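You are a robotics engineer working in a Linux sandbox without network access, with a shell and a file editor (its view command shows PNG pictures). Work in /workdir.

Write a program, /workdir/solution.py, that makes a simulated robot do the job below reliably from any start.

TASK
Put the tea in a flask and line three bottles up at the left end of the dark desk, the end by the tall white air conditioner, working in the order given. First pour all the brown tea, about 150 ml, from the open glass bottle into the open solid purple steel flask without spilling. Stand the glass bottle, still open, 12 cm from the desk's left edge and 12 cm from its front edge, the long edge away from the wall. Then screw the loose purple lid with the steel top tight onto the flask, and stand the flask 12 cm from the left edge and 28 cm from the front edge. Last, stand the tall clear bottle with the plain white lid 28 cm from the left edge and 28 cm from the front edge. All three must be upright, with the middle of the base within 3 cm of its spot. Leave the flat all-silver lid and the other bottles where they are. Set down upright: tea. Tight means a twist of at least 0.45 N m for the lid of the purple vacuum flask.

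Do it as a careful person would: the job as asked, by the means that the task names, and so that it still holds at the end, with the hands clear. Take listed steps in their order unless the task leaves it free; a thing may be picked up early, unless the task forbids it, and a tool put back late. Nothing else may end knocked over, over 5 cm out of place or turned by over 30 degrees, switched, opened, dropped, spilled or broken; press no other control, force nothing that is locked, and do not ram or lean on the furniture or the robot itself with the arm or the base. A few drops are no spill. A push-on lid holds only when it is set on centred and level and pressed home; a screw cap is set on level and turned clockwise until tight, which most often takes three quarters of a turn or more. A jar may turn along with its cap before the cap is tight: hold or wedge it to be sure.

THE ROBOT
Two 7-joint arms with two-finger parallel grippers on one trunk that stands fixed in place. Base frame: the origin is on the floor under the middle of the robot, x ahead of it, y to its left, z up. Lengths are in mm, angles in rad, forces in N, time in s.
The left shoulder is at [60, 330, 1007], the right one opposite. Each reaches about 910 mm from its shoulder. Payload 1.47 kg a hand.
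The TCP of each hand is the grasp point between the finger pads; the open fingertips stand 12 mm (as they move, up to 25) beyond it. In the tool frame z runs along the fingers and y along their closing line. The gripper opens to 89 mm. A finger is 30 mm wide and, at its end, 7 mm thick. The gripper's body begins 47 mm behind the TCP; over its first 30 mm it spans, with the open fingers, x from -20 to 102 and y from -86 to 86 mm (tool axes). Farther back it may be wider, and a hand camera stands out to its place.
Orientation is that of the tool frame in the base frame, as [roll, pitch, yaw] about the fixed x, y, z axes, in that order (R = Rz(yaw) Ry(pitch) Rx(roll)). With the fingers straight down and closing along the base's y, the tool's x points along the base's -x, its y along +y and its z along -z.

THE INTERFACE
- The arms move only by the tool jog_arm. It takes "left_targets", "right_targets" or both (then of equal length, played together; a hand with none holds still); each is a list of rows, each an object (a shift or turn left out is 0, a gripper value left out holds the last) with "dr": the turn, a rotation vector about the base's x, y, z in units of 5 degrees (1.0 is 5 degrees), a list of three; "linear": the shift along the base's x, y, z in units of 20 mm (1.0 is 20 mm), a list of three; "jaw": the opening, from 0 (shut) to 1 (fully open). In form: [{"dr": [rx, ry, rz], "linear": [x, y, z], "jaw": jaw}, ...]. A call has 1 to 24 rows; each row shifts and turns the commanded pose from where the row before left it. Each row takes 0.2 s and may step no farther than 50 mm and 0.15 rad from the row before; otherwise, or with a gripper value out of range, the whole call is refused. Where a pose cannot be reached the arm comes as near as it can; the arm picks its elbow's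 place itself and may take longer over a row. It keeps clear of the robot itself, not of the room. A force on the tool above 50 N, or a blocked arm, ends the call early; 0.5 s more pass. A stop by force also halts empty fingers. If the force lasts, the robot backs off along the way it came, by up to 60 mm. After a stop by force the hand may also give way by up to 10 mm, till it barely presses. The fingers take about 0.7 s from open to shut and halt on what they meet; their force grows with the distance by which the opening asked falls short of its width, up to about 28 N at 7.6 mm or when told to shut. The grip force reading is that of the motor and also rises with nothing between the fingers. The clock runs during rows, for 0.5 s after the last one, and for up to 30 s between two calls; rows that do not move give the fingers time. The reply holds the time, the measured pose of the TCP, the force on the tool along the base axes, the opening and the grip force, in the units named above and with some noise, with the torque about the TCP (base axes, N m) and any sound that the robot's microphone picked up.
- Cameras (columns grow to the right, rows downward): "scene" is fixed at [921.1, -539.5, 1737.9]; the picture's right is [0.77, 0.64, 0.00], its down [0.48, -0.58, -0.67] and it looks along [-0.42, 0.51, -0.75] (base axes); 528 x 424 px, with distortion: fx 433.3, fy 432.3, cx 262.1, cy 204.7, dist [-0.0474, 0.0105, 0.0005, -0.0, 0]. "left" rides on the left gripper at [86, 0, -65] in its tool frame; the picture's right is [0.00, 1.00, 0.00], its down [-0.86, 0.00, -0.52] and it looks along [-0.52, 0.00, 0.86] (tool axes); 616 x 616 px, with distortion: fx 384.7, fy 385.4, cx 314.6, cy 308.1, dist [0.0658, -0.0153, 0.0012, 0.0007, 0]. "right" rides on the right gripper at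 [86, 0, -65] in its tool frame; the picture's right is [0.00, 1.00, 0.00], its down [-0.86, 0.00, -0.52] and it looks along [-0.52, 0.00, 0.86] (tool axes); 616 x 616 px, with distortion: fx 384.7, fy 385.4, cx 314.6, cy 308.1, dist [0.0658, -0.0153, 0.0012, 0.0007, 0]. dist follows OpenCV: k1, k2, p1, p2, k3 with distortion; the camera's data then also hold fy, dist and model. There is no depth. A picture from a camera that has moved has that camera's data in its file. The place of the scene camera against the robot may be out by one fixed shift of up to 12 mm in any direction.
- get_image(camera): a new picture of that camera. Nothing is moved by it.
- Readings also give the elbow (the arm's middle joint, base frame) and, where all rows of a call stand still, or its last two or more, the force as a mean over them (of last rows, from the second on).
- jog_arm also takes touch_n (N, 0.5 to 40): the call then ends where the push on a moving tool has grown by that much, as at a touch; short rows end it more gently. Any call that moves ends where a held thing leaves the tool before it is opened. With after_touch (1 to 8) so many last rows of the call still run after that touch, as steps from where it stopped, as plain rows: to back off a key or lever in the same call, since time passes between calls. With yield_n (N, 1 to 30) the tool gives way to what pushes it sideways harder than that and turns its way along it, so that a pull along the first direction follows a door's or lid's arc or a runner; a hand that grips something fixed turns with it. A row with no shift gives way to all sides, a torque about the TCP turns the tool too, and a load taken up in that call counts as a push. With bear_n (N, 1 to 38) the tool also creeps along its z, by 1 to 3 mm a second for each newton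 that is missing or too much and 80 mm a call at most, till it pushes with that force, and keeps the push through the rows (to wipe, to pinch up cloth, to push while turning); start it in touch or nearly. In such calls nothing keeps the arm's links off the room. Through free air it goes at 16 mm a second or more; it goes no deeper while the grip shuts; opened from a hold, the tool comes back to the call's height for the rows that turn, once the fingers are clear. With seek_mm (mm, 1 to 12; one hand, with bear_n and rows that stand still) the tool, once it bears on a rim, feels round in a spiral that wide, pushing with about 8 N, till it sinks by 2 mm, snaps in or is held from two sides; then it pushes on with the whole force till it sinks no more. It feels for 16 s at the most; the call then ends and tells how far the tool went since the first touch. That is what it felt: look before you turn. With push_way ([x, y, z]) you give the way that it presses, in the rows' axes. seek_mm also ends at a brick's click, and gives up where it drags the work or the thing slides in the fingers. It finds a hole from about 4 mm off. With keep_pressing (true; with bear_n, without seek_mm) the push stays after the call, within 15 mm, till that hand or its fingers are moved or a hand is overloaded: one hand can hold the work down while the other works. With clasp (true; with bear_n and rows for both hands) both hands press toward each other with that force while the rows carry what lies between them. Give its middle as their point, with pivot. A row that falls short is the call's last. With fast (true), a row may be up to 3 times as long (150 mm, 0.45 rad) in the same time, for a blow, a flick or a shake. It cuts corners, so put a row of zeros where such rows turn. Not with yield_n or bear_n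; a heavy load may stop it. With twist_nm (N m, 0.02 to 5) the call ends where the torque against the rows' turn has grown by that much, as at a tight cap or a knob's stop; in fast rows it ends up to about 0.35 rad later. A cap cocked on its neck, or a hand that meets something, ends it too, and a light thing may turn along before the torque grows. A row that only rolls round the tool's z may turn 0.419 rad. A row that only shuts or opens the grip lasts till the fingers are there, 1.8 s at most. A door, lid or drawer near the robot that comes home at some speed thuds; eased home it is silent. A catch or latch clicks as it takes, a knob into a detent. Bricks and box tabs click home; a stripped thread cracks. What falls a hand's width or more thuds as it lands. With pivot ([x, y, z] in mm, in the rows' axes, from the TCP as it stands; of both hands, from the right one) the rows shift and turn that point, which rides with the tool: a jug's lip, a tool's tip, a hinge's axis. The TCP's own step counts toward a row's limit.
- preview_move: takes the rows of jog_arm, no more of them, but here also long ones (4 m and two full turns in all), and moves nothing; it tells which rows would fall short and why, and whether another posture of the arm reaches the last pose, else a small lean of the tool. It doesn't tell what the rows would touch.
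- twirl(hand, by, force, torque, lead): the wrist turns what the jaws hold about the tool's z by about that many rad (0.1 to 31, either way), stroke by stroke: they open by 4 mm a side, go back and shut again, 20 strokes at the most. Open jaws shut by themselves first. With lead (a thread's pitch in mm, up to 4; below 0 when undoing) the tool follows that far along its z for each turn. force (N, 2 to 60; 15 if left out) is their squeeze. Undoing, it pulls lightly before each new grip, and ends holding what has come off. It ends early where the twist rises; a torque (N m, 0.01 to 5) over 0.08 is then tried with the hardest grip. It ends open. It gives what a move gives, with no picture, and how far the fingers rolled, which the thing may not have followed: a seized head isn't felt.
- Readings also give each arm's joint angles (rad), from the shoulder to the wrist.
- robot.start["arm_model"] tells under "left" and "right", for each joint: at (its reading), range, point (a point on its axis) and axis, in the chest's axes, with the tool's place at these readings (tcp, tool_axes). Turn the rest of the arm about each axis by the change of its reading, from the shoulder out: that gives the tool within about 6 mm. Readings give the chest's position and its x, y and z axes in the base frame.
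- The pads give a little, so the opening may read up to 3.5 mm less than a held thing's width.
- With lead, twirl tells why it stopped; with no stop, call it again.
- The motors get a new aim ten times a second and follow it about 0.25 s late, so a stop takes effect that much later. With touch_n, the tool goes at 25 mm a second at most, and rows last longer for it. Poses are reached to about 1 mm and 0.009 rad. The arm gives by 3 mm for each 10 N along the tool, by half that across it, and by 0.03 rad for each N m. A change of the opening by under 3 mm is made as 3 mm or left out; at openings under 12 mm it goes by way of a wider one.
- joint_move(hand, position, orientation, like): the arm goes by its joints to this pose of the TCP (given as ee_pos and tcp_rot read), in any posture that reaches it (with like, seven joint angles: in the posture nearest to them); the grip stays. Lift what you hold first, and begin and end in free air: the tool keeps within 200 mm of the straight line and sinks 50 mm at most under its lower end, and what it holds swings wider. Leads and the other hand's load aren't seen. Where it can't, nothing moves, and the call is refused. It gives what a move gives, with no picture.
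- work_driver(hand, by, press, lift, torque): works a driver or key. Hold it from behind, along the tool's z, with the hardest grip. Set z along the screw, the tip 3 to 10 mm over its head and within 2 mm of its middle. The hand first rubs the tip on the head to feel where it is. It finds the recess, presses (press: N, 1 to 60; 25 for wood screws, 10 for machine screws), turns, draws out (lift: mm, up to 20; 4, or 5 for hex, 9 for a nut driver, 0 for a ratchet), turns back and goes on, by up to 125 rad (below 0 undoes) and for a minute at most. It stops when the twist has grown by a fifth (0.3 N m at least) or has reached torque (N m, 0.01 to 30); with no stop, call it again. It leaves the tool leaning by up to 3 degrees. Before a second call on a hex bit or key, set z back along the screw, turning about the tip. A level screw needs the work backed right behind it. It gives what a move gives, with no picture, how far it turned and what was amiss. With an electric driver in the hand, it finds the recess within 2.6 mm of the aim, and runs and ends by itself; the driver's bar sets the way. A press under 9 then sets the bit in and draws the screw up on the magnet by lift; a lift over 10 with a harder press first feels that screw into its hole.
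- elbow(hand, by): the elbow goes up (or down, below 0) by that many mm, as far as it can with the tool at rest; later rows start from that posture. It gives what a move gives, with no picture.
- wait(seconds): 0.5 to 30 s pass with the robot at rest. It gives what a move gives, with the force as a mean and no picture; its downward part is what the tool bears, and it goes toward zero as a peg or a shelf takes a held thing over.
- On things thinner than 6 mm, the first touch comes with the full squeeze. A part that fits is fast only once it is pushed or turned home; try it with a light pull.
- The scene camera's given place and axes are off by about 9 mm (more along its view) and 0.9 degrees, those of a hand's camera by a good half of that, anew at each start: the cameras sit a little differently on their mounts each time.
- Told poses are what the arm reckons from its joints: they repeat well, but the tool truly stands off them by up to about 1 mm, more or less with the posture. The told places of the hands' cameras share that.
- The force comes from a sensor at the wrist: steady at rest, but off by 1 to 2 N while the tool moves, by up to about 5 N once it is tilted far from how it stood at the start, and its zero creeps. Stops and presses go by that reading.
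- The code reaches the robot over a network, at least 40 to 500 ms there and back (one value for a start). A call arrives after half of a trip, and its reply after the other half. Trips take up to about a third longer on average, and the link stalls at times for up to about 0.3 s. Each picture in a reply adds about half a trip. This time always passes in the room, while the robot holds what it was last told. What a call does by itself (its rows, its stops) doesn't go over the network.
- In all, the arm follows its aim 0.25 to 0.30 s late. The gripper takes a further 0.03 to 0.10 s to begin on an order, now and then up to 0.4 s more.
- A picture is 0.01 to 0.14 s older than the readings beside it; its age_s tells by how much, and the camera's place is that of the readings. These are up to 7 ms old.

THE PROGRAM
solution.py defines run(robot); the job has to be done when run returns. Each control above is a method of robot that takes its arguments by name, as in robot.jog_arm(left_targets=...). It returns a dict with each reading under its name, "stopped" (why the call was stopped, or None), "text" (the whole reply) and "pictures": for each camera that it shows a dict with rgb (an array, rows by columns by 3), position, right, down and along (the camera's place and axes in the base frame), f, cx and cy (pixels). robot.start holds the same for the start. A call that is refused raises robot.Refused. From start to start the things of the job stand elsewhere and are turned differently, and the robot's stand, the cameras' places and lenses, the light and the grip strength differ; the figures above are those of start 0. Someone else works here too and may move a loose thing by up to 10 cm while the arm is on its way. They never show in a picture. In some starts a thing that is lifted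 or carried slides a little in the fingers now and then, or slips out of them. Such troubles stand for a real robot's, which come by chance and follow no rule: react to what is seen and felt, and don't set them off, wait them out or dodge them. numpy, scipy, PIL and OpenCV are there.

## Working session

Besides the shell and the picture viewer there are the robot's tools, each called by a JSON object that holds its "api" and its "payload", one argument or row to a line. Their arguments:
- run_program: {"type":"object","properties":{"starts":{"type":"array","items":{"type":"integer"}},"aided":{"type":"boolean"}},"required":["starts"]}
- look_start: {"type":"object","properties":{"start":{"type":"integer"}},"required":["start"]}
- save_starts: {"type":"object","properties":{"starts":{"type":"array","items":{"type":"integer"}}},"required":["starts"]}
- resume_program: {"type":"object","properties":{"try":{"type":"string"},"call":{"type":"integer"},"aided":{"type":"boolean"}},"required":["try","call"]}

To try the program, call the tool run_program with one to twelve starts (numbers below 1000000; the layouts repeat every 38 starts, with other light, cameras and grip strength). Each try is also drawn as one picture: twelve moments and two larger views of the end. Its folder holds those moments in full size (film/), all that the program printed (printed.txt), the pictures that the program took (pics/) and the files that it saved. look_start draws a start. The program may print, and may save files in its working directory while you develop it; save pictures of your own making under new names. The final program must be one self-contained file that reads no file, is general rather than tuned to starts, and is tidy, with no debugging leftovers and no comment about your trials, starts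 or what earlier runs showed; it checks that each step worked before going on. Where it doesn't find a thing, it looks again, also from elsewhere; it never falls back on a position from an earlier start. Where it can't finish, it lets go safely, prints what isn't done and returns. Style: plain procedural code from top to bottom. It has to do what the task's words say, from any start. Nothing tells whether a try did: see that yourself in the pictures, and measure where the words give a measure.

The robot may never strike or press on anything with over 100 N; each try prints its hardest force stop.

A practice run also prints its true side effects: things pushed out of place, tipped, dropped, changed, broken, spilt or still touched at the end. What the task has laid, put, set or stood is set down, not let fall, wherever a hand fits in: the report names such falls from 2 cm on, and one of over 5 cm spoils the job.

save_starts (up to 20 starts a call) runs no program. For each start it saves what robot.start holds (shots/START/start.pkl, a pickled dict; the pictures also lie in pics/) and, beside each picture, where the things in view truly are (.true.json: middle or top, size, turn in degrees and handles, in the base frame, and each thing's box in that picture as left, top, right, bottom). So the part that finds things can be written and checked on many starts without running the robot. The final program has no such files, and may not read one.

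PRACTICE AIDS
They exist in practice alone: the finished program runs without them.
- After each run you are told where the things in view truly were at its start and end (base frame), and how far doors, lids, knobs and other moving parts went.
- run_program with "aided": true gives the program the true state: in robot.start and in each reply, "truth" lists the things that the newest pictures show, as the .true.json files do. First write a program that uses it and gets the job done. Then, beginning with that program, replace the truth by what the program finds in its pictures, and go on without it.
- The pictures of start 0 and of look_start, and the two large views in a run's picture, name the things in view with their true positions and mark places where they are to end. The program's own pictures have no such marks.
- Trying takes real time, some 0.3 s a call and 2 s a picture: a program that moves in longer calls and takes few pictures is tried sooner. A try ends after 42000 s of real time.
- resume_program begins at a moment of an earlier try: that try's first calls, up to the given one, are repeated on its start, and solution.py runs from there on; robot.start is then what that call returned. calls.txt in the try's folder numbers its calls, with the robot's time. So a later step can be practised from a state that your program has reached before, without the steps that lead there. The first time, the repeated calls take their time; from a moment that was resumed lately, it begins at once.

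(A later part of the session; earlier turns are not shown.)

```bash
cd /workdir; ls; wc -l dev/p/*.py; cat dev/mk.sh; cat dev/p/0head.py dev/p/2plan.py
```

```text
dev
pics
runs
shots
solution.py
start0
   92 dev/p/0head.py
  148 dev/p/1eye.py
  223 dev/p/1see.py
   32 dev/p/1see_aided.py
  216 dev/p/2plan.py
  417 dev/p/3job.py
   86 dev/p/9hooks.py
 1214 total
#!/bin/bash
# mk.sh aided|dev|final
cd /workdir/dev/p
case $1 in
 aided) cat 0head.py 1see_aided.py 2plan.py 3job.py 9hooks.py > /workdir/solution.py;;
 dev) cat 0head.py 2plan.py 1see.py 3job.py 9hooks.py > /workdir/solution.py;;
 final) cat 0head.py 2plan.py 1see.py 3job.py > /workdir/solution.py;;
esac
cp /workdir/solution.py /workdir/dev/sol.py
"""Pour the tea into the flask, close the flask, and line three bottles up at the desk's left end.

Lengths are in mm and angles in rad. A pose is a pair (position, rotation matrix) in the base frame.
The place of a thing is the middle of its base.
"""
import cv2
import numpy as np
from scipy.optimize import least_squares
from scipy.spatial.transform import Rotation

UP = np.array([0., 0., 1.])
DESK = 875.       # height of the desk top
HOVER = 330.      # height over the desk at which a hand passes over every bottle
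OVER = 240.       # height at which a carried thing passes over every bottle
OTHER = {'left': 'right', 'right': 'left'}
SIDE = {'left': 1, 'right': -1}

# Radius and height of the things.
SIZE = {'jar': (39, 162), 'flask': (35, 204), 'lid': (35, 36), 'closed flask': (35, 220),
        'clear bottle': (48, 228), 'green bottle': (42, 219)}
# How a thing is held: height of the TCP, how far it stays short of the axis, downward pitch of the fingers,
# and the width between them.
GRASP = {'jar': (95, 8, .4, 77), 'flask': (75, 8, .17, 68), 'lid': (25, 0, np.pi / 2, 68),
         'closed flask': (194, 3, .85, 68), 'clear bottle': (78, 7, .1, 77)}
# Distances of the spots from the desk's front edge and left edge.
SPOT = {'jar': (120, 120), 'closed flask': (280, 120), 'clear bottle': (280, 280)}

robot = None
random = np.random.default_rng(0)
now = {}          # the latest readings
at = {}           # where each thing stands
desk = {}         # the desk's front left corner, and the directions 'back' and 'right' along its edges
held = {}         # what each hand holds


# ---------------------------------------------------------------- geometry

def turn(axis, angle):
    return Rotation.from_rotvec(np.asarray(axis, float) * np.asarray(angle, float)[..., None]).as_matrix()


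def turn_between(a, b):
    return Rotation.from_matrix(b @ np.swapaxes(a, -1, -2)).as_rotvec()


def apply(matrix, vector):
    return (matrix @ np.asarray(vector, float)[..., None])[..., 0]


def heading(yaw):
    return np.stack([np.cos(yaw), np.sin(yaw), np.zeros_like(yaw)], -1)


def aim(yaw, pitch):
    """Tool axes with the fingers along the heading, pitched down, closing level, the camera on top."""
    return turn(UP, yaw) @ turn([0, 1, 0], pitch) @ np.array([[0, 0, 1.], [0, -1, 0], [1, 0, 0]])


def above(point, height):
    return point * [1, 1, 0] + (DESK + height) * UP


def apart(a, b):
    return np.linalg.norm((a - b)[:2])


def shoulder(hand):
    return np.array([60., 330. * SIDE[hand], 1007.])


def bearing(hand, point):
    x, y, _ = point - shoulder(hand)
    return np.arctan2(y, x)


def standing(*but):
    """The names of the things that no hand holds."""
    return [name for name in at if name not in but and name not in held.values()]


def is_free(places, name):
    """Whether there is room for the thing at each of the places."""
    free = np.ones(len(places), bool)
    for other in standing(name):
        free &= np.linalg.norm(places - at[other], axis=1) > 64
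    return free


def on_desk(from_front, from_left):
    return desk['corner'] + from_front * desk['back'] + from_left * desk['right']


# ---------------------------------------------------------------- planning

# Balls (x, y, z, radius in tool axes) that cover the load, the fingers, the camera and the body of a hand.
HAND_BALLS = np.array([
    (0, 0, 7, 38), (0, 53, 5, 15), (0, -53, 5, 15), (0, 58, -25, 15), (0, -58, -25, 15), (0, 72, -55, 16),
    (0, -72, -55, 16), (92, 0, -73, 19), (0, 25, -70, 28), (0, -25, -70, 28), (0, 15, -115, 38), (0, -15, -115, 38),
    (-45, 0, -80, 18), (-45, 0, -103, 18), (0, 0, -165, 42), (0, 0, -210, 48), (0, 0, -250, 52)], float)
RADII = np.r_[HAND_BALLS[:, 3], 55, 55, 50, 45, 50, 55, 65, 58, 58, 55]


def forward(hand, joints):
    """For a batch of postures: the TCP, the tool axes, and a point on and the axis of each joint."""
    model = robot.start['arm_model'][hand]
    rot = np.tile(np.array(now['chest axes']).T, (len(joints), 1, 1))
    shift = np.array(now['chest position'])
    points, axes = [], []
    for i, (point, axis) in enumerate(zip(np.array(model['point']), np.array(model['axis']))):
        axis = axis / np.linalg.norm(axis)
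        points.append(rot @ point + shift)
        axes.append(rot @ axis)
        cross = np.cross(np.eye(3), axis)
        angle = (joints[:, i] - model['at'][i])[:, None, None]
        rot = rot @ (np.eye(3) + np.sin(angle) * cross + (1 - np.cos(angle)) * (cross @ cross))
        shift = points[-1] - rot @ point
    return rot @ model['tcp'] + shift, rot @ np.array(model['tool_axes']).T, np.stack(points, 1), np.stack(axes, 1)


def follow(hand, joints, position, rot, damping=1e-4):
    """The least joint motion toward a pose, as the arm itself makes it, and how far off the pose was."""
    tcp, tool, points, axes = forward(hand, joints)
    error = np.c_[(position - tcp) / 300, turn_between(tool, rot)]
    jac = np.concatenate([np.cross(axes, tcp[:, None] - points) / 300, axes], 2)
    step = apply(jac, np.linalg.solve(jac.transpose(0, 2, 1) @ jac + damping * np.eye(6), error[..., None])[..., 0])
    return joints + step / np.maximum(1, 2 * np.abs(step).max(1))[:, None], 300 * np.linalg.norm(error, axis=1)


def balls(hand, joints):
    """Middles of the balls that cover the hand and the arm; their sizes are RADII."""
    tcp, tool, points, axes = forward(hand, joints)
    elbow, wrist, forearm, hinge = points[:, 3], points[:, 4], axes[:, 4], axes[:, 5]
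    forearm = forearm * np.sign(((wrist - elbow) * forearm).sum(1))[:, None]
    arm = [wrist + 25 * hinge, wrist - 55 * hinge, wrist - 80 * forearm - 55 * hinge,
           wrist - 140 * forearm - 45 * hinge, wrist - 190 * forearm, wrist - 260 * forearm,
           elbow, elbow + 50 * axes[:, 3], elbow - 50 * axes[:, 3], (elbow + points[:, 0]) / 2]
    return np.concatenate([tcp[:, None] + HAND_BALLS[:, :3] @ tool.transpose(0, 2, 1), np.stack(arm, 1)], 1)


def obstacles(hand, ignore):
    """Rows of x, y, lowest z, highest z, radius, padding: the things, the mast, the arms' feet, the other arm."""
    rows = [(*at[name][:2], 0, DESK + SIZE[name][1], SIZE[name][0], 0) for name in standing(*ignore)]
    if not desk:
        rows.append((2380, 0, 0, DESK + 250, 2000, 0))   # till it is surveyed, bottles may stand anywhere on the desk
    rows += [(0, 0, 0, 2000, 35, 0)] + [(*shoulder(h)[:2], 0, 1050, 60, 0) for h in SIDE]
    if 'arm' not in ignore:
        rows += [(*ball, ball[2], 0, radius + 10)
                 for ball, radius in zip(balls(OTHER[hand], posture(OTHER[hand])[None])[0], RADII)]
    return np.array(rows)


def room(hand, joints, around):
    """The least margin of each posture: to obstacles, to the desk, to the joint limits and to full stretch."""
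    low, high = np.array(robot.start['arm_model'][hand]['range']).T
    ball = balls(hand, joints)
    x, y, z = ball.transpose(2, 0, 1)[..., None]
    beside = np.maximum(np.hypot(x - around[:, 0], y - around[:, 1]) - around[:, 4], 0)
    over = np.maximum(np.maximum(around[:, 2] - z, z - around[:, 3]), 0)
    gap = (np.hypot(beside, over) - around[:, 5] - RADII[:, None]).min((1, 2))
    before_desk = np.maximum((desk['corner'] - ball) @ desk['back'], 0) if desk else 0
    to_desk = (np.hypot(np.maximum(ball[..., 2] - DESK, 0), before_desk) - RADII)[:, 7:].min(1)
    to_limit = 100 * np.minimum(joints - low, high - joints).min(1)
    return np.min([gap, to_desk, to_limit, 100 * (joints[:, 3] - .5)], 0)


def rehearse(hand, first, poses, ignore, swing):
    """Play the arm through a batch of ways, each from its first posture.

    Returns those postures, a cost that grows as the margins shrink, and which of the ways are safe.
    """
    low, high = np.array(robot.start['arm_model'][hand]['range']).T
    cost, safe = np.zeros(len(first)), np.ones(len(first), bool)

    def judge(joints, around, least, miss=0):
        margin = np.where(miss < 8, room(hand, joints, around), -1)
        cost[safe] += np.exp(-np.maximum(margin, 0) / 12)
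        safe[safe] = margin > least
        cost[~safe] += 2

    if swing:
        for _ in range(20):
            first, miss = follow(hand, first, *poses[0], damping=1e-3)
            first = np.clip(first, low + .15, high - .15)
        cost += .03 * np.linalg.norm(first - posture(hand), axis=1)
        around = obstacles(hand, ())
        for part in np.linspace(1, .1, 10):
            if safe.any():
                judge(posture(hand) + part * (first[safe] - posture(hand)), around, 10, miss[safe])
    joints, around = first.copy(), obstacles(hand, ignore)
    for (p0, r0), (p1, r1) in zip(poses, poses[1:]):
        spin = turn_between(r0, r1)
        steps = int(max(np.linalg.norm(p1 - p0, axis=1).mean() / 25, np.linalg.norm(spin, axis=1).mean() / .1)) + 1
        for part in np.arange(1, steps + 1) / steps:
            if safe.any():
                target = p0[safe] + part * (p1 - p0)[safe], turn(spin[safe], part) @ r0[safe]
                after, miss = follow(hand, follow(hand, joints[safe], *target)[0], *target)
                cost[safe] += ((after - joints[safe]) ** 2).sum(1)
                joints[safe] = after
                judge(after, around, 3, miss)
    return first, cost, safe


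def plan(hand, way, ranges, ignore=(), swing=True):
    """Choose the numbers, within their ranges, for which way(*numbers) leaves the arm the most room.

    With swing, the arm may take any posture at the way's first pose; else it goes on from the one it has.
    Returns the numbers and that first posture, or None if there is no safe choice.
    """
    count = (400 if swing else 60) * len(ranges)
    low, high = np.array(ranges, float).T
    choices, first = random.uniform(low, high, (count, len(ranges))), np.tile(posture(hand), (count, 1))
    if swing:
        first[count // 4:] = random.uniform([-1.8, -1.2, -1.8, 1, -3, -1.5, -3], [1.8, 1.2, 1.8, 2.8, 3, 2.5, 3],
                                            first[count // 4:].shape)
    best = None
    for spread in (.15, .07, 0):
        poses = [(np.broadcast_to(p, (len(first), 3)), np.broadcast_to(r, (len(first), 3, 3)))
                 for p, r in ([] if swing else [pose(hand)]) + way(*choices.T)]
        first, cost, safe = rehearse(hand, first, poses, ignore, swing)
        order = np.lexsort((cost, ~safe))
        if safe.any():
            best = choices[order[0]], first[order[0]]
        parents = np.resize(order[:count // 30], count // 3)
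        scatter = spread * (np.arange(len(parents)) > 0)[:, None]
        choices = np.clip(random.normal(choices[parents], scatter * (high - low)), low, high)
        first = random.normal(first[parents], 2.5 * scatter * swing)
    return best


# ---------------------------------------------------------------- moving

def pose(hand):
    return np.array(now[hand + '_ee_pos']), Rotation.from_euler('xyz', now[hand + '_tcp_rot']).as_matrix()


def facing(hand):
    """The yaw and the pitch of a hand whose fingers close level."""
    rot = pose(hand)[1]
    return np.arctan2(rot[0, 1], -rot[1, 1]), np.arctan2(-rot[2, 2], rot[2, 0])


def posture(hand):
    return np.array(now[hand + '_joint angles'])


def move(hand, poses, step=25, spin=.1, **options):
    """Go through the poses on straight lines. Returns whether the hand got to the last one."""
    position, rot = pose(hand)
    rows = []
    for next_position, next_rot in poses:
        shift, rotation = next_position - position, turn_between(rot, next_rot)
        count = int(max(np.linalg.norm(shift) / step, np.linalg.norm(rotation) / spin)) + 1
        rows += [{'linear': (shift / count / 20).tolist(), 'dr': (np.degrees(rotation) / count / 5).tolist()}] * count
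        position, rot = next_position, next_rot
    for i in range(0, len(rows), 24):
        now.update(robot.jog_arm(**{hand + '_targets': rows[i:i + 24]}, **options))
        if now['stopped']:
            return False
    return np.linalg.norm(pose(hand)[0] - position) < 5 and np.linalg.norm(turn_between(pose(hand)[1], rot)) < .05


def shifted(hand, by):
    position, rot = pose(hand)
    return [(position + by, rot)]


def swing_to(hand, way, ranges, ignore=()):
    """Plan a way, and go to its first pose in the posture that suits the rest. Returns the numbers chosen."""
    for _ in range(3):
        planned = plan(hand, way, ranges, ignore)
        if planned is None:
            continue
        choice, joints = planned
        position, rot = way(*choice)[0]
        try:
            now.update(robot.joint_move(hand=hand, position=position.tolist(), like=joints.tolist(),
                                        orientation=Rotation.from_matrix(rot).as_euler('xyz').tolist()))
        except robot.Refused:
            continue
        if np.abs(posture(hand) - joints).max() < .3 and move(hand, [(position, rot)]):
            return choice
    return None


def set_jaw(hand, opening):
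    now.update(robot.jog_arm(**{hand + '_targets': [{'jaw': opening}]}))


def pause(hand, seconds=.6):
    """Rest for a moment. Returns the mean downward load on the hand."""
    now.update(robot.wait(seconds=seconds))
    return -now[hand + '_force'][2]


def park(hand):
    """Take an empty hand out of the way. If that fails, the other hand's plans go round it."""
    aside = above(shoulder(hand) + [280, 200 * SIDE[hand], 0], 430)
    if hand not in held and apart(pose(hand)[0], aside) > 10:
        swing_to(hand, lambda yaw, pitch: [(aside, aim(yaw, pitch))], [(-.4, .4), (1.1, 1.6)])


def face(hand, point, about, distance=120, height=380, pitch=.75):
    """Bring a hand's camera to face a point on the desk, at about that yaw. Returns whether it got there."""
    def way(yaw):
        return [(above(point - distance * heading(yaw), height), aim(yaw, pitch))]
    return any(swing_to(hand, way, [(about - by, about + by)]) is not None for by in (.15, .5))
```

```bash
cd /workdir; cat dev/p/1see.py
```

```text
# ---------------------------------------------------------------- seeing

# Weights of the logarithms of red, green and blue, scaled so that a clear edge is a step of about 1.
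COLOURS = {'light': (1.3, 1.3, 1.3), 'purple': (2, -6, 4), 'red': (12, -4, -4), 'yellow': (8, 2, -9),
           'green': (-2, 4, -2)}
# The edges of each thing, as a camera sees them: the whole of a circle, its near or its far arc, or the two sides
# of a wall. Each has a radius, a height, a colour, and the way (outward, upward) to where that colour is stronger.
LID_EDGES = [('whole', 29.8, 36.5, 'light', (-1, 0)), ('whole', 32, 36, 'purple', (1, 0)),
             ('far', 35, 35, 'purple', (-1, 0))]
WALL_EDGES = [('near', 34.5, 1, 'purple', (-1, 1)), ('sides', 34.5, (10, 160), 'purple', (-1, 0))]
EDGES = {
    'jar': [('whole', 32.2, 161.5, 'red', (1, 0)), ('whole', 29.7, 161.5, 'yellow', (-1, 0))],
    'dark rim': [('whole', 32.2, 161.5, 'light', (1, 0)), ('whole', 29.7, 161.5, 'light', (-1, 0))],
    'flask': [('whole', 25.7, 203.7, 'light', (1, 0)), ('near', 33.5, 177, 'purple', (1, -1))] + WALL_EDGES,
    'steel top': LID_EDGES[:1],
    'lid': LID_EDGES + WALL_EDGES[:1],
    'upturned lid': [('whole', 29.8, 36, 'light', (1, 0)), LID_EDGES[2], WALL_EDGES[0]],
    'closed flask': [(part, radius, height + 184, *rest) for part, radius, height, *rest in LID_EDGES] + WALL_EDGES,
    'clear bottle': [('far', 40.5, 226, 'light', (-1, 0)), ('sides', 40.7, (182, 222), 'light', (-1, 0)),
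                     ('near', 40.5, 178, 'light', (-1, 1)), ('sides', 38, (5, 50), 'light', (-1, 0)),
                     ('near', 38, 2, 'light', (-1, 1))],
    'green bottle': [('far', 31, 216, 'green', (-1, 0)), ('sides', 31.5, (185, 213), 'green', (-1, 0)),
                     ('near', 31.5, 180, 'green', (-1, 1))]}
EITHER = {'lid': ('lid', 'upturned lid'), 'held jar': ('jar', 'dark rim')}   # things that can look two ways
FAINT, SURE = .15, .36   # scores that show a thing just where it is expected, and anywhere

mount = {hand: np.zeros(6) for hand in SIDE}   # how each camera is shifted and turned from its given place


def view_of(hand, picture):
    """A picture without distortion, as one layer for each colour, with the camera's given place."""
    lens = np.array([[picture['f'], 0, picture['cx']], [0, picture['fy'], picture['cy']], [0, 0, 1]])
    image = np.log(cv2.GaussianBlur(np.float32(picture['rgb']), (0, 0), .8) + 15)
    maps = cv2.initUndistortRectifyMap(lens, np.array(picture['dist'], float), None, lens, image.shape[1::-1],
                                       cv2.CV_32FC1)
    image = cv2.remap(image, *maps, cv2.INTER_LINEAR, borderValue=[np.nan] * 3)
    view = {colour: image @ np.float32(weights) for colour, weights in COLOURS.items()}
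    vivid = cv2.dilate(np.uint8((view['purple'] > 2.5) | (view['green'] > 2.5)), np.ones((3, 3))) > 0
    view['red'][vivid] = view['yellow'][vivid] = np.nan   # the glass is never vividly purple or green
    return dict(view, hand=hand, lens=lens, position=np.array(picture['position'], float),
                axes=np.array([picture['right'], picture['down'], picture['along']]).T)


def take_view(hand):
    return view_of(hand, robot.get_image(camera=hand)['pictures'][hand])


def camera(view):
    """The camera's true place and axes."""
    shift, tilt = mount[view['hand']].reshape(2, 3)
    return view['position'] + view['axes'] @ shift, view['axes'] @ turn(tilt, 1 / 300)


def project(view, x, y, z):
    position, axes = camera(view)
    x, y, z = x - position[0].item(), y - position[1].item(), z - position[2].item()
    column, row, depth = (a * x + b * y + c * z for a, b, c in (view['lens'] @ axes.T).tolist())
    return column / np.maximum(depth, 1), row / np.maximum(depth, 1)


def sample(view, colour, x, y, z):
    """The colour at a table of points; NaN outside the picture."""
    column, row = (np.float32(np.clip(pixel, -9, 9999)) for pixel in project(view, x, y, z))
    return cv2.remap(view[colour], column, row, cv2.INTER_LINEAR, borderValue=np.nan)


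def match(view, name, places, slack):
    """How well the picture shows the thing's edges at each of the places, give or take slack: from -1 to 1."""
    if len(places) > 1000:
        return np.concatenate([match(view, name, part, slack) for part in np.array_split(places, 2)])
    x, y, z = np.float32(places.T[..., None])
    dx, dy, dz = np.float32((camera(view)[0] - places).T[..., None])
    along = np.linspace(-1, 1, 16 if slack > 2 else 32, dtype=np.float32)
    total, count = 0, 0
    for part, radius, heights, colour, (outward, upward) in EDGES[name]:
        side = np.arccos(radius / np.maximum(np.hypot(dx, dy), radius))
        angle = np.arctan2(dy, dx) + {'whole': 3 * along, 'near': side * along, 'far': np.pi + (3 - side) * along,
                                      'sides': side * np.sign(along)}[part]
        cos, sin = np.cos(angle), np.sin(angle)
        height = np.float32(np.interp(np.abs(along), (0, 1), np.resize(heights, 2)))
        gap = np.maximum(slack, np.sqrt(dx ** 2 + dy ** 2 + (dz - height.mean()) ** 2) / 300)
        more, less = (sample(view, colour, x + (radius + outward * by) * cos, y + (radius + outward * by) * sin,
                             z + height + upward * by) for by in (gap, -gap))
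        weight = np.isfinite(more - less) * (np.minimum(side, 1) if part in ('near', 'sides') else 1)
        total += (weight * np.nan_to_num((more - less) / (1 + np.abs(more - less)))).mean(1)
        count += weight.mean(1)
    return total / np.maximum(count, 1.5)


def grid(middle, reach, step, rise=0):
    level, upright = (np.arange(-round(r / step), round(r / step) + 1) * step for r in (reach, rise))
    return middle + np.stack(np.meshgrid(level, level, upright), -1).reshape(-1, 3)


def locate(view, name, place, reach, rise=0):
    """The best match within reach of the place, and within rise of its height. Returns it and its score."""
    for step in (2, .7, .2):
        places = grid(place, reach, step, rise)
        scores = np.max([match(view, shape, places, .7 * step) for shape in EITHER.get(name, [name])], 0)
        scores *= is_free(places, name)
        place, reach, rise = places[scores.argmax()], 2 * step, min(rise, 2 * step)
    return place, scores.max()


def top_pixel(view, name, place):
    return np.array(project(view, *(place + SIZE[name][1] * UP)))


def in_sight(view, name):
    return np.all(np.abs(top_pixel(view, name, at[name]) - view['lens'][:2, 2]) < .9 * view['lens'][:2, 2])


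def track(view, name, reach):
    """Note the thing's place if the view shows it within reach of where it was. Returns whether it does."""
    place, score = locate(view, name, at[name], reach)
    if score > np.interp(apart(place, at[name]), (3, 15), (FAINT, SURE)):
        at[name] = place
        return True
    return False


def look(hand, name, reach=10):
    """Track the thing in a new picture, and any other that has left its place."""
    view = take_view(hand)
    for other in standing(name):
        if in_sight(view, other) and locate(view, other, at[other], 8)[1] < FAINT:
            track(view, other, 110)
    return track(view, name, reach)


def find(hand, name):
    """Look for a thing round its last place, then farther off and from other sides."""
    if look(hand, name, 110):
        return
    for aside, distance in ((0, 120), (.8, 200), (-.8, 200), (0, 20)):
        if face(hand, at[name], bearing(hand, at[name]) + aside, distance) and look(hand, name, 320):
            return
    raise RuntimeError(f'the {name} is not to be seen standing on the desk')


# ---------------------------------------------------------------- the survey

AHEAD = np.array([600., -150., DESK])   # the middle of the part of the desk that is searched
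# Where each hand looks, from AHEAD, and at what yaw and pitch.
ROUND = {'left': [((-40, 20, 0), -.1, .55), ((-40, -50, 0), -1.2, .75), ((-120, 400, 0), 0., .75),
                  ((-60, 380, 0), 1., .75)],
         'right': [((-40, 20, 0), 1.2, .7), ((-40, 20, 0), -.2, .55), ((0, -190, 0), 0., .75),
                   ((0, -160, 0), .9, .55)]}


def vote(views, name):
    """The place on which most of the views agree, even if the cameras are a little off."""
    step = 2.5 if name == 'jar' else 4
    places = grid(AHEAD, 400, step)
    across, near = round(len(places) ** .5), np.ones((round(18 / step),) * 2)
    votes = sum(cv2.dilate(np.maximum(match(view, name, places, .6 * step), 0).reshape(across, -1) ** 2, near)
                for view in views)
    return places[(cv2.blur(votes, (3, 3)).ravel() * is_free(places, name)).argmax()]


def calibrate(views):
    """Correct the cameras' mounts and the things' places till all views agree. Returns the things seen twice."""
    def misfit(numbers):
        mount['left'], mount['right'] = numbers[:12].reshape(2, 6)
        at.update(zip(at, np.c_[numbers[12:].reshape(-1, 2), np.full(len(at), DESK)]))
        errors = [top_pixel(view, name, at[name]) - pixel for view, name, pixel in sightings]
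        return np.concatenate(errors + [numbers[:12] / np.tile([5, 5, 8, 3, 3, 3], 2), (numbers - guess) / 100])

    for reach in (22, 6, 4):
        found = [(view, name, *locate(view, name, at[name], reach))
                 for view in views for name in at if in_sight(view, name)]
        sightings = [(view, name, top_pixel(view, name, place)) for view, name, place, score in found if score > .3]
        guess = np.concatenate([mount['left'], mount['right']] + [place[:2] for place in at.values()])
        misfit(least_squares(misfit, guess, loss='soft_l1').x)
    return [name for name in at if sum(name == seen for _, seen, _ in sightings) > 1]


def desk_edge(views, yaw, along):
    """The straight edge at desk height that faces about that way: its score, its normal and its offset."""
    offsets, edges = np.arange(30., 750, 1.5), []
    for normal in heading(yaw + np.linspace(-.1, .1, 41)):
        points = AHEAD + offsets[:, None, None] * normal + along[:, None] * np.cross(UP, normal)
        score = 0
        for view in views:
            layers = np.array([sample(view, colour, *points.transpose(2, 0, 1)) for colour in COLOURS])
            step = np.nansum((layers[:, 4:] - layers[:, :-4]) ** 2, 0)
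            score += (step / (2 + step)).mean(1)
        score -= cv2.blur(score, (1, 21))[:, 0]   # an edge is sharp, clutter is not
        edges.append((score.max(), normal, AHEAD @ normal + offsets[score.argmax() + 2]))
    return max(edges, key=lambda edge: edge[0])


def find_desk(views):
    """Find the desk's front edge and left edge. Returns whether both are clear and square to each other."""
    front_score, front, front_offset = desk_edge(views, np.pi, np.linspace(-400, 400, 80))
    left_score, left, left_offset = desk_edge(views, np.pi / 2, np.linspace(-400, 200, 60))
    if min(front_score, left_score) > .9 and abs(front @ left) < .04:
        desk.update(corner=np.linalg.solve([front, left, UP], [front_offset, left_offset, DESK]),
                    back=-front, right=-left)
    return bool(desk)


def survey():
    """Look round with both hands' cameras, and find the things and the desk's corner."""
    views = [view_of(hand, robot.start['pictures'][hand]) for hand in SIDE]
    names = ['flask', 'lid', 'clear bottle', 'jar', 'green bottle']
    for aside in (0, .4, -.4):
        for hand in SIDE:
            park(OTHER[hand])
            for offset, yaw, pitch in ROUND[hand]:
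                if face(hand, AHEAD + offset, yaw + aside, pitch=pitch):
                    views.append(take_view(hand))
        at.clear()
        for name in names:
            at[name] = vote(views, name)
        seen = calibrate(views)
        if 'green bottle' not in seen:   # it only has to be kept clear of
            del at['green bottle']
        if set(at) == set(seen) and find_desk(views):
            return
    raise RuntimeError("the things and the desk's edges could not all be found")
```

```bash
cd /workdir; cat dev/p/3job.py; cat dev/p/9hooks.py
```

```text
# ---------------------------------------------------------------- picking and placing

def way_down(position, yaw, pitch):
    """From over the bottles down to a grasp, the last stretch along the fingers."""
    rot = aim(yaw, pitch)
    ready = position - 90 * rot[..., 2]
    hover = above(position - 90 * heading(yaw), HOVER), aim(yaw, min(pitch + .4, .8))
    return [hover, (ready + 45 * UP, rot), (ready, rot), (position, rot)]


def way_in(name, place, yaw):
    height, short, pitch, _ = GRASP[name]
    return way_down(place + height * UP - short * heading(yaw), yaw, pitch)


def way_to(name, place, yaw, lift):
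    """Carry a thing to the place, set it down, and leave it."""
    poses = way_in(name, place, yaw)[::-1]
    return [(poses[0][0] + lift * UP, poses[0][1])] + poses


def lift_for(name, start, place):
    """Things are carried close over the desk, unless something stands near the straight way."""
    line = np.linspace(start, place, 40)
    blocked = any(np.linalg.norm(line - at[other], axis=1).min()
                  < min(SIZE[name][0] + SIZE[other][0] + 30, apart(start, at[other]) - 5) for other in standing(name))
    return OVER if blocked else 25


def holds(hand):
    return hand in held and abs(now[hand + '_gripper_width'] - GRASP[held[hand]][3]) < 5


def let_go(hand):
    """Open the fingers, draw them back and rise over the bottles."""
    position = pose(hand)[0]
    if holds(hand):   # fingers that have slid up a bottle come down first, from under its strap
        position[2] -= np.clip(position[2] - DESK - GRASP[held[hand]][0], 0, 30)
    set_jaw(hand, 1)
    held.pop(hand, None)
    hover, higher, ready, grasp = way_down(position, *facing(hand))
    if not move(hand, [grasp, ready], touch_n=15) and now['stopped']:
        move(hand, [ready], touch_n=15)
    if ready[0][2] < DESK + 265:
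        move(hand, [higher, hover])


def approach(hand, name, yaw):
    """Bring the open fingers round a thing, looking on the way. Turns back if anything has left its place."""
    planned, passed = dict(at), [pose(hand)]
    for stage, part in ((1, .3), (1, .5), (1, 1), (2, 1), (3, 1)):
        if not look(hand, name) or any(apart(at[other], planned[other]) > 12 for other in at):
            break
        (p0, r0), (p1, r1) = pose(hand), way_in(name, at[name], yaw)[stage]
        if not move(hand, [(p0 + part * (p1 - p0), turn(turn_between(r0, r1), part) @ r0)], touch_n=10):
            break
        passed.append(pose(hand))
    else:
        return True
    move(hand, passed[::-1], step=15)
    return False


def pick(hand, name, onward, ranges):
    """Take a thing and lift it a little, in a posture that suits the way onward(*numbers) too.

    Returns whether the hand holds it.
    """
    def way(yaw, *numbers):
        poses = way_in(name, at[name], yaw)
        return poses + [(poses[-1][0] + 15 * UP, poses[-1][1])] + onward(*numbers)

    for _ in range(5):
        straight = bearing(hand, at[name])
        choice = swing_to(hand, way, [(straight - 1.1, straight + 1.1)] + ranges, ignore=(name,))
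        if choice is None:
            return False
        if approach(hand, name, choice[0]):
            empty = pause(hand)
            set_jaw(hand, 0)
            held[hand] = name
            if holds(hand) and move(hand, shifted(hand, 15 * UP), step=5):
                weight = pause(hand) - empty
                if holds(hand) and (weight > 1.2 or name == 'lid'):   # the lid is too light to weigh
                    return True
            let_go(hand)
        find(hand, name)
    return False


def lower(hand, by):
    """Lower what the hand holds till it touches. Returns whether it did."""
    return not move(hand, shifted(hand, -by * UP), step=2, touch_n=4) and holds(hand)


def below(hand):
    """The place on the desk under what the hand holds."""
    return above(pose(hand)[0] + GRASP[held[hand]][1] * heading(facing(hand)[0]), 0)


def note_place(hand):
    if is_free(below(hand)[None], held[hand]):
        at[held[hand]] = below(hand)


def carry(hand, place):
    """Carry what the hand holds to the place and lower it. Returns whether it stands there, still held."""
    name = held[hand]
    height, _, pitch, _ = GRASP[name]

    def way(yaw, swivel):
        risen = above(pose(hand)[0], max(height + lift, pose(hand)[0][2] - DESK))
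        return [(risen, aim(facing(hand)[0] + swivel, pitch))] + way_to(name, place, yaw, lift)

    lift, straight = lift_for(name, below(hand), place), bearing(hand, place)
    planned = plan(hand, way, [(straight - 1.2, straight + 1.2), (-.4, .4)], swing=False)
    if planned is None:
        return False
    risen, over, (position, rot) = way(*planned[0])[:3]
    guard = {} if lift == OVER else {'touch_n': 3.5}   # a load that slides down to the desk must not be dragged
    arrived = move(hand, [risen, over, (position + 25 * UP, rot)], step=15, **guard)
    note_place(hand)
    return arrived and holds(hand) and lower(hand, 35)


def put_down(hand):
    """Stand what the hand holds at its last place, or else right below, and let go."""
    if not holds(hand):
        note_place(hand)
    elif not carry(hand, at[held[hand]]) and holds(hand):
        lower(hand, pose(hand)[0][2] - DESK - GRASP[held[hand]][0] + 10)
    let_go(hand)


def bring(hand, name, place):
    """Take a thing to a place. Returns whether it stands there, still held; if not, the hand is empty."""
    straight = bearing(hand, place)
    if hand in held or pick(hand, name, lambda yaw: way_to(name, place, yaw, lift_for(name, at[name], place)),
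                            [(straight - 1.2, straight + 1.2)]):
        if carry(hand, place):
            return True
        put_down(hand)
        find(hand, name)
    return False


def stand(hand, name, place):
    """Stand a thing on a place, see that it stands there, and draw back. The other hand is the last resort."""
    for hand in [hand] * 6 + [OTHER[hand]] * 3:
        park(OTHER[hand])
        if bring(hand, name, place):
            let_go(hand)
            find(hand, name)
        if apart(at[name], place) < 15:
            return
    raise RuntimeError(f'the {name} could not be stood in its place')


# ---------------------------------------------------------------- the tea

POURING_YAWS = [(-.4, 1.1), (.2, 1.6)]
STAGES = (1.2, 1.32, 1.44, 1.56, 1.68, 1.92, 2.16)   # tilts at which the pouring halts for a look
# The place of the jar from the TCP as it is grasped, with the jar upright and the hand heading along x.
AS_GRASPED = np.array([GRASP['jar'][1], 0., -GRASP['jar'][0]])


def pour_pose(yaw, tilt, jar=AS_GRASPED):
    """The pose that holds the jar's lip over the flask's mouth, or beside it while the tilt is small."""
    tip = turn(-heading(yaw), tilt + 0 * yaw)
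    lip = apply(tip @ turn(UP, yaw), jar + [0, 30, SIZE['jar'][1]])
    early, slid = max(0, 1.25 - tilt), max(0, (AS_GRASPED - jar)[2])
    over = above(at['flask'], SIZE['flask'][1] + 13 + 10 * early + .6 * slid)
    return over - (8 + 70 * early) * heading(yaw + np.pi / 2) - lip, tip @ aim(yaw, GRASP['jar'][2])


def way_of_pouring(yaw, spot_yaw):
    """Tip the jar over the flask and back, then take it to its spot."""
    poses = [pour_pose(yaw, tilt) for tilt in (0, .6, 1.25, 1.7, 2.15, 1.7, 1.25, .6, 0)]
    risen = above(poses[-1][0], GRASP['jar'][0] + OVER), poses[-1][1]
    return poses + [risen] + way_to('jar', on_desk(*SPOT['jar']), spot_yaw, OVER)


def inspect_jar(jar):
    """Look into the held jar, which may have slid from that place. Returns its place, and whether it holds tea."""
    position, rot = pose('right')
    view, level = take_view('right'), aim(0., GRASP['jar'][2]) @ rot.T
    view.update(position=level @ (view['position'] - position), axes=level @ view['axes'])
    place, score = locate(view, 'held jar', jar - 6 * UP, 8, rise=8)
    if score > FAINT:
        jar = place
    bottom = grid(jar + 10 * UP, 22, 4).T[..., None]
    brown = sample(view, 'red', *bottom) - sample(view, 'light', *bottom) > 3.5
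    return jar, brown.mean() > .1


def watch_flask():
    """Have the left camera look at the flask from the side away from the jar."""
    for _ in range(3):
        expected = at['flask']
        if face('left', expected, -1.25, distance=240, height=HOVER, pitch=.35):
            watching = pose('left')[0]
            find('left', 'flask')
            if apart(at['flask'], expected) < 30 and apart(pose('left')[0], watching) < 5:
                return
    raise RuntimeError('the flask could not be kept in view')


def pour():
    """Tip the held jar over the flask, by stages, while both are seen in place. Returns whether it ran dry."""
    watch_flask()
    planned = plan('right', way_of_pouring, POURING_YAWS, ignore=('arm',), swing=False)
    if planned is None or not holds('right'):
        return False
    yaw, tilt, jar = planned[0][0], 0, inspect_jar(AS_GRASPED)[0]
    if not move('right', [pour_pose(yaw, 0, jar)], step=15):
        return False
    for end in STAGES:
        jar = inspect_jar(jar)[0]
        if not holds('right') or (AS_GRASPED - jar)[2] > 30 or not look('left', 'flask'):
            break
        by = .02 if tilt else .1
        tipped = move('right', [pour_pose(yaw, t, jar) for t in np.arange(end, tilt + by / 2, -by)[::-1]], 15, .11)
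        tilt = np.arccos(np.clip((pose('right')[1] @ aim(yaw, GRASP['jar'][2]).T)[2, 2], -1, 1))
        if not tipped:
            break
        pause('right', 1.5 if tilt > 2 else .5)
    upright = move('right', [pour_pose(yaw, t, jar) for t in np.linspace(tilt, 0, 22)[1:]], 15, .11)
    return upright and holds('right') and tilt > 2 and not inspect_jar(jar)[1]


def pour_tea():
    """Empty the jar into the flask. It stays in the right hand."""
    for _ in range(5):
        if not pick('right', 'jar', way_of_pouring, POURING_YAWS):
            break
        if pour():
            return
        put_down('right')
        park('left')
        find('right', 'jar')
    raise RuntimeError('the jar could not be emptied')


# ---------------------------------------------------------------- the lid

def work_place():
    """The place near the desk's front edge, nearest to the flask, over which the left hand can stand upright."""
    line = [on_desk(130, from_left) for from_left in range(240, 800, 5)]
    return min((place for place in line if apart(place, shoulder('left')) < 555),
               key=lambda place: apart(place, at['flask']))


def turn_lid_over():
    """The right hand takes the upturned lid, and the left one takes it over by its top. Returns whether it has it."""
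    meeting, across = above(on_desk(130, 400), 320), heading(np.pi / 2)

    def giving(roll):
        return [(meeting - gap * across, turn(across, roll) @ aim(np.pi / 2, 0)) for gap in (0, 130)]

    def taking(side):
        rot = turn(across, given[0] + np.sign(side) * np.pi / 2) @ aim(-np.pi / 2, 0)
        return [(meeting + gap * across, rot) for gap in (130, 14)]

    park('left')
    if not pick('right', 'lid', lambda: [], []):
        return False
    if not move('right', way_in('lid', at['lid'], facing('right')[0])[2::-1]):
        return False
    given = swing_to('right', giving, [(-.8, .8)])
    if given is None or not holds('right'):
        return False
    taken = swing_to('left', taking, [(-1, 1)], ignore=('arm',))
    if taken is None:
        return False
    if not move('left', taking(*taken)[1:], touch_n=8) or not holds('right'):
        move('left', taking(*taken)[:1])
        return False
    set_jaw('left', 0)
    held['left'] = held.pop('right')
    set_jaw('right', 1)
    move('right', giving(*given)[1:])
    park('right')
    return holds('left')


def fetch_lid(place):
    """Take the lid in the left hand and wait with it beside the work place. Returns whether it is there."""
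    def way(yaw):
        clear = above(at['lid'] - 60 * heading(bearing('left', at['lid'])), 120)
        waiting = above(place + 100 * desk['back'] - 200 * desk['right'], 260)
        return [(position, aim(yaw, np.pi / 2)) for position in (
            clear, above(place, 260), waiting, above(place - 60 * heading(yaw), 264), above(place, 255))]

    yaws = [(bearing('left', place) - 1.4, bearing('left', place) + 1.4)]
    park('right')
    face('left', at['lid'], bearing('left', at['lid']))
    find('left', 'lid')
    upright = match(take_view('left'), 'steel top', at['lid'][None], 1)[0] > 0
    if upright and pick('left', 'lid', way, yaws):
        planned = plan('left', way, yaws, swing=False)
        return planned is not None and move('left', way(*planned[0])[:3], step=15) and holds('left')
    if not upright and turn_lid_over():
        return swing_to('left', lambda yaw: way(yaw)[2:], yaws) is not None and holds('left')
    if not held and apart(at['lid'], at['flask']) < 130:
        stand('right', 'flask', on_desk(230, 330))   # make room for the hand
    elif not held:
        stand('right' if upright else 'left', 'lid', on_desk(100, 330))   # bring it within the other hand's reach
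    return False


def seat_lid():
    """Set the held lid on the held flask. Returns whether it went down over the neck."""
    rot = aim(facing('left')[0], np.pi / 2)
    if not move('left', [(above(at['flask'] - 60 * rot[:, 0], 264), rot)], step=15):
        return False
    view = take_view('left')
    lid, score = locate(view, 'steel top', pose('left')[0] - 30 * UP, 6, rise=10)
    if score < FAINT or not track(view, 'flask', 10):
        return False
    grip = pose('left')[0] - lid

    def seated():
        return holds('left') and (pose('left')[0] - grip)[2] < DESK + SIZE['flask'][1] - 6

    if move('left', [(above(at['flask'], 225) + grip, rot)], step=15) and lower('left', 44) and not seated():
        now.update(robot.jog_arm(left_targets=[{}] * 3, bear_n=8, seek_mm=4))
    if not seated():
        return False
    set_jaw('left', .95)
    return move('left', shifted('left', (GRASP['lid'][0] - grip[2]) * UP), step=5, touch_n=10)


def screw_lid():
    """Turn the seated lid clockwise. Returns whether it ran down its thread and then took the full twist."""
    rolled = 0
    for _ in range(5):
        now.update(robot.twirl(hand='left', by=6., force=25, torque=.6, lead=4))
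        rolled += now['fingers rolled']
        if 'rose to the torque' in now['text']:
            if rolled > 3:
                return True
            now.update(robot.twirl(hand='left', by=-rolled - 1, force=25, lead=-4))   # it sits askew
            return False
    raise RuntimeError('the lid does not get tight')


def close_flask():
    """The right hand holds the flask on the desk while the left one screws the lid on."""
    place = work_place()
    for _ in range(8):
        if 'left' in held and not holds('left'):
            put_down('left')
            park('left')
            if 'right' in held:
                let_go('right')
        if 'left' not in held and not fetch_lid(place):
            for hand in sorted(held):
                put_down(hand)
            continue
        if 'right' not in held and not bring('right', 'flask', place):
            continue
        if seat_lid() and screw_lid():
            break
        set_jaw('left', 0)
        if not move('left', [(above(pose('left')[0], 264), pose('left')[1])], step=5, touch_n=8) and holds('left'):
            raise RuntimeError('the lid is stuck askew')
    else:
        raise RuntimeError('the lid could not be put on')
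    at['closed flask'] = at.pop('flask')
    del at['lid']
    held['right'] = 'closed flask'
    let_go('left')
    closed = look('left', 'closed flask')
    park('left')
    let_go('right')
    if not closed:
        find('right', 'closed flask')


# ---------------------------------------------------------------- the job

def check_spots():
    """See that all three still stand on their spots, and put back any that does not."""
    for name in SPOT:
        park('right')
        face('left', at[name], bearing('left', at[name]))
        find('left', name)
        if apart(at[name], on_desk(*SPOT[name])) > 18:
            stand('left', name, on_desk(*SPOT[name]))


def run(given_robot):
    global robot
    robot = given_robot
    now.update(robot.start)
    to_do = ['pour the tea', 'stand the glass bottle', 'close the flask', 'stand the flask', 'stand the clear bottle',
             'check the three spots']
    try:
        survey()
        park('left')
        pour_tea()
        to_do.pop(0)
        stand('right', 'jar', on_desk(*SPOT['jar']))
        to_do.pop(0)
        close_flask()
        to_do.pop(0)
        stand('left', 'closed flask', on_desk(*SPOT['closed flask']))
        to_do.pop(0)
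        stand('right', 'clear bottle', on_desk(*SPOT['clear bottle']))
        to_do.pop(0)
        check_spots()
    except (RuntimeError, robot.Refused) as trouble:
        print(f'Not done: {", ".join(to_do)}. Reason: {trouble}.')
        for hand in sorted(held):
            put_down(hand)
    for hand in SIDE:
        park(hand)


# ================= development hooks
import pickle, time, warnings, sys
warnings.filterwarnings('ignore')
np.set_printoptions(precision=2, suppress=True, linewidth=200)
NAMES = {'yellow glass tea bottle': 'jar', 'purple vacuum flask': 'flask', 'lid of the purple vacuum flask': 'lid',
         'clear bottle with the white lid': 'clear bottle', 'green water bottle': 'green bottle'}
import builtins
LOG = []
def print(*a):
    LOG.append(' '.join(str(x) for x in a))
LAST, SEEN, SH, TAG, FULL = {}, set(), [], [], {}
def _watch(r):
    if 'truth' not in r: return
    SEEN.clear()
    for t in r['truth']:
        if t['name'] in NAMES:
            n = NAMES[t['name']]; c = np.array(t['centre']); SEEN.add(n)
            rel = ''
            for h in ('left', 'right'):
                p, R = np.array(FULL[h + '_ee_pos']), Rotation.from_euler('xyz', FULL[h + '_tcp_rot']).as_matrix()
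                if np.linalg.norm(c - p) < 130: rel += f' in {h[0]} {((c - p) @ R).round(1)}'
            if n in LAST and np.abs(c - LAST[n]).max() > 1.5:
                print('      ~', n, c, 'tilt', t['tilt'], 'yaw', t['yaw'], rel, '' if n in held.values() or (n in ('flask', 'lid') and 'closed flask' in held.values()) or np.abs(c - LAST[n]).max() < 6 else 'FREE')
            LAST[n] = c
class Spy:
    def __init__(s, r): s.r = r; s.start = r.start; s.Refused = r.Refused; s.n = 0; FULL.update(r.start); _watch(r.start)
    def __getattr__(s, name):
        def call(**kw):
            import sys
            s.n += 1
            who = '>'.join(f for f in [sys._getframe(i).f_code.co_name for i in (3, 2, 1)] if f not in ('run', '_run'))
            try: r = getattr(s.r, name)(**kw)
            except s.Refused as e:
                print(s.n, who, name, 'REFUSED', str(e)[:200]); raise
            FULL.update(r)
            if name == 'get_image':
                TAG.append([who+'>'+'>'.join(sys._getframe(i).f_code.co_name for i in (5,4))])
                p = dict(r['pictures'][kw['camera']]); p['rgb'] = cv2.imencode('.png', p['rgb'])[1]
                SH.append(dict(n=s.n, tag=TAG[-1], cam=kw['camera'], pic=p, held=dict(held), at=dict(at), truth=r.get('truth'),
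                               r={k: v for k, v in FULL.items() if k.startswith(('left', 'right', 'time'))}))
            else:
                h = kw.get('hand') or ('left' if 'left_targets' in kw else 'right' if 'right_targets' in kw else s.h)
                s.h = h
                extra = [l for l in r['text'].split('\n') if not l.startswith(('time', 'left_', 'right_', 'chest', 'left joints', 'right joints', 'stops so', 'hardest'))]
                extra = [e.replace('the force on the tool changed by as much as was asked', 'TOUCH').split('; the commanded')[0][:260] for e in extra]
                print(s.n, who, h[0], 't%.0f' % r['time'], np.array(r[h + '_ee_pos']).round(1).tolist(), 'q', np.array(r[h + '_joint angles']).round(1).tolist(), 'F', r[h + '_force'], 'w', r[h + '_gripper_width'], *(['T', r[h + '_torque'], r[OTHER[h] + '_torque'], r['fingers rolled']] if name == 'twirl' else []), *extra)
            _watch(r)
            return r
        return call
_plan = plan
def plan(hand, way, ranges, *a, **k):
    t = time.time(); r = _plan(hand, way, ranges, *a, **k)
    print('   plan', hand, way.__qualname__.split('.')[0], None if r is None else r[0], '%.1fs' % (time.time() - t))
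    return r
_track = track
def track(view, name, reach):
    old = at[name]; p, sc = locate(view, name, old, reach); ok = _track(view, name, reach)
    n = 'flask' if name == 'closed flask' else name
    if TAG: TAG[-1].append(name)
    print('   track', view['hand'][0], name, reach, '%.2f' % sc, 'shift %.1f' % apart(p, old), 'err', (p - LAST[n])[:2].round(1) if n in LAST else p.round(1), '' if ok else 'UNSEEN' if reach != 110 or 'find' == sys._getframe(2).f_code.co_name else 'unseen')
    return ok
_locate = locate
def locate(view, name, place, reach, rise=0):
    r = _locate(view, name, place, reach, rise)
    if rise: print('   locate', name, (r[0] - place).round(1), '%.2f' % r[1])
    return r
_inspect = inspect_jar
def inspect_jar(jar):
    r = _inspect(jar); p, R = pose('right')
    print('   jar slid, tea', (r[0] - AS_GRASPED).round(1), r[1], 'true', (aim(0., .4) @ R.T @ (LAST['jar'] - p) - 81 * UP - AS_GRASPED).round(1) if 'jar' in LAST else ''); return r
_survey = survey
def survey():
    _survey(); print('   survey', desk, mount, {n: ((p - LAST[n])[:2] if n in LAST else p).round(1) for n, p in at.items()})
    if SURVEY_ONLY: raise SystemExit
SURVEY_ONLY = False
_run = run
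def run(r):
    try: _run(Spy(r))
    except SystemExit: pass
    except Exception:
        import traceback; print('CRASH', traceback.format_exc()[-600:])
    finally:
        pickle.dump(SH, open('shots.pkl', 'wb')); open('log.txt', 'w').write('\n'.join(LOG) + '\n')
        for l in [l for l in LOG if any(k in l for k in ('CRASH', 'FREE', 'left the tool', 'heard', 'leant', 'REFUSED', 'Not done', 'out of reach', 'UNSEEN'))][:6]: builtins.print(l[:200] if 'CRASH' not in l else l)
```

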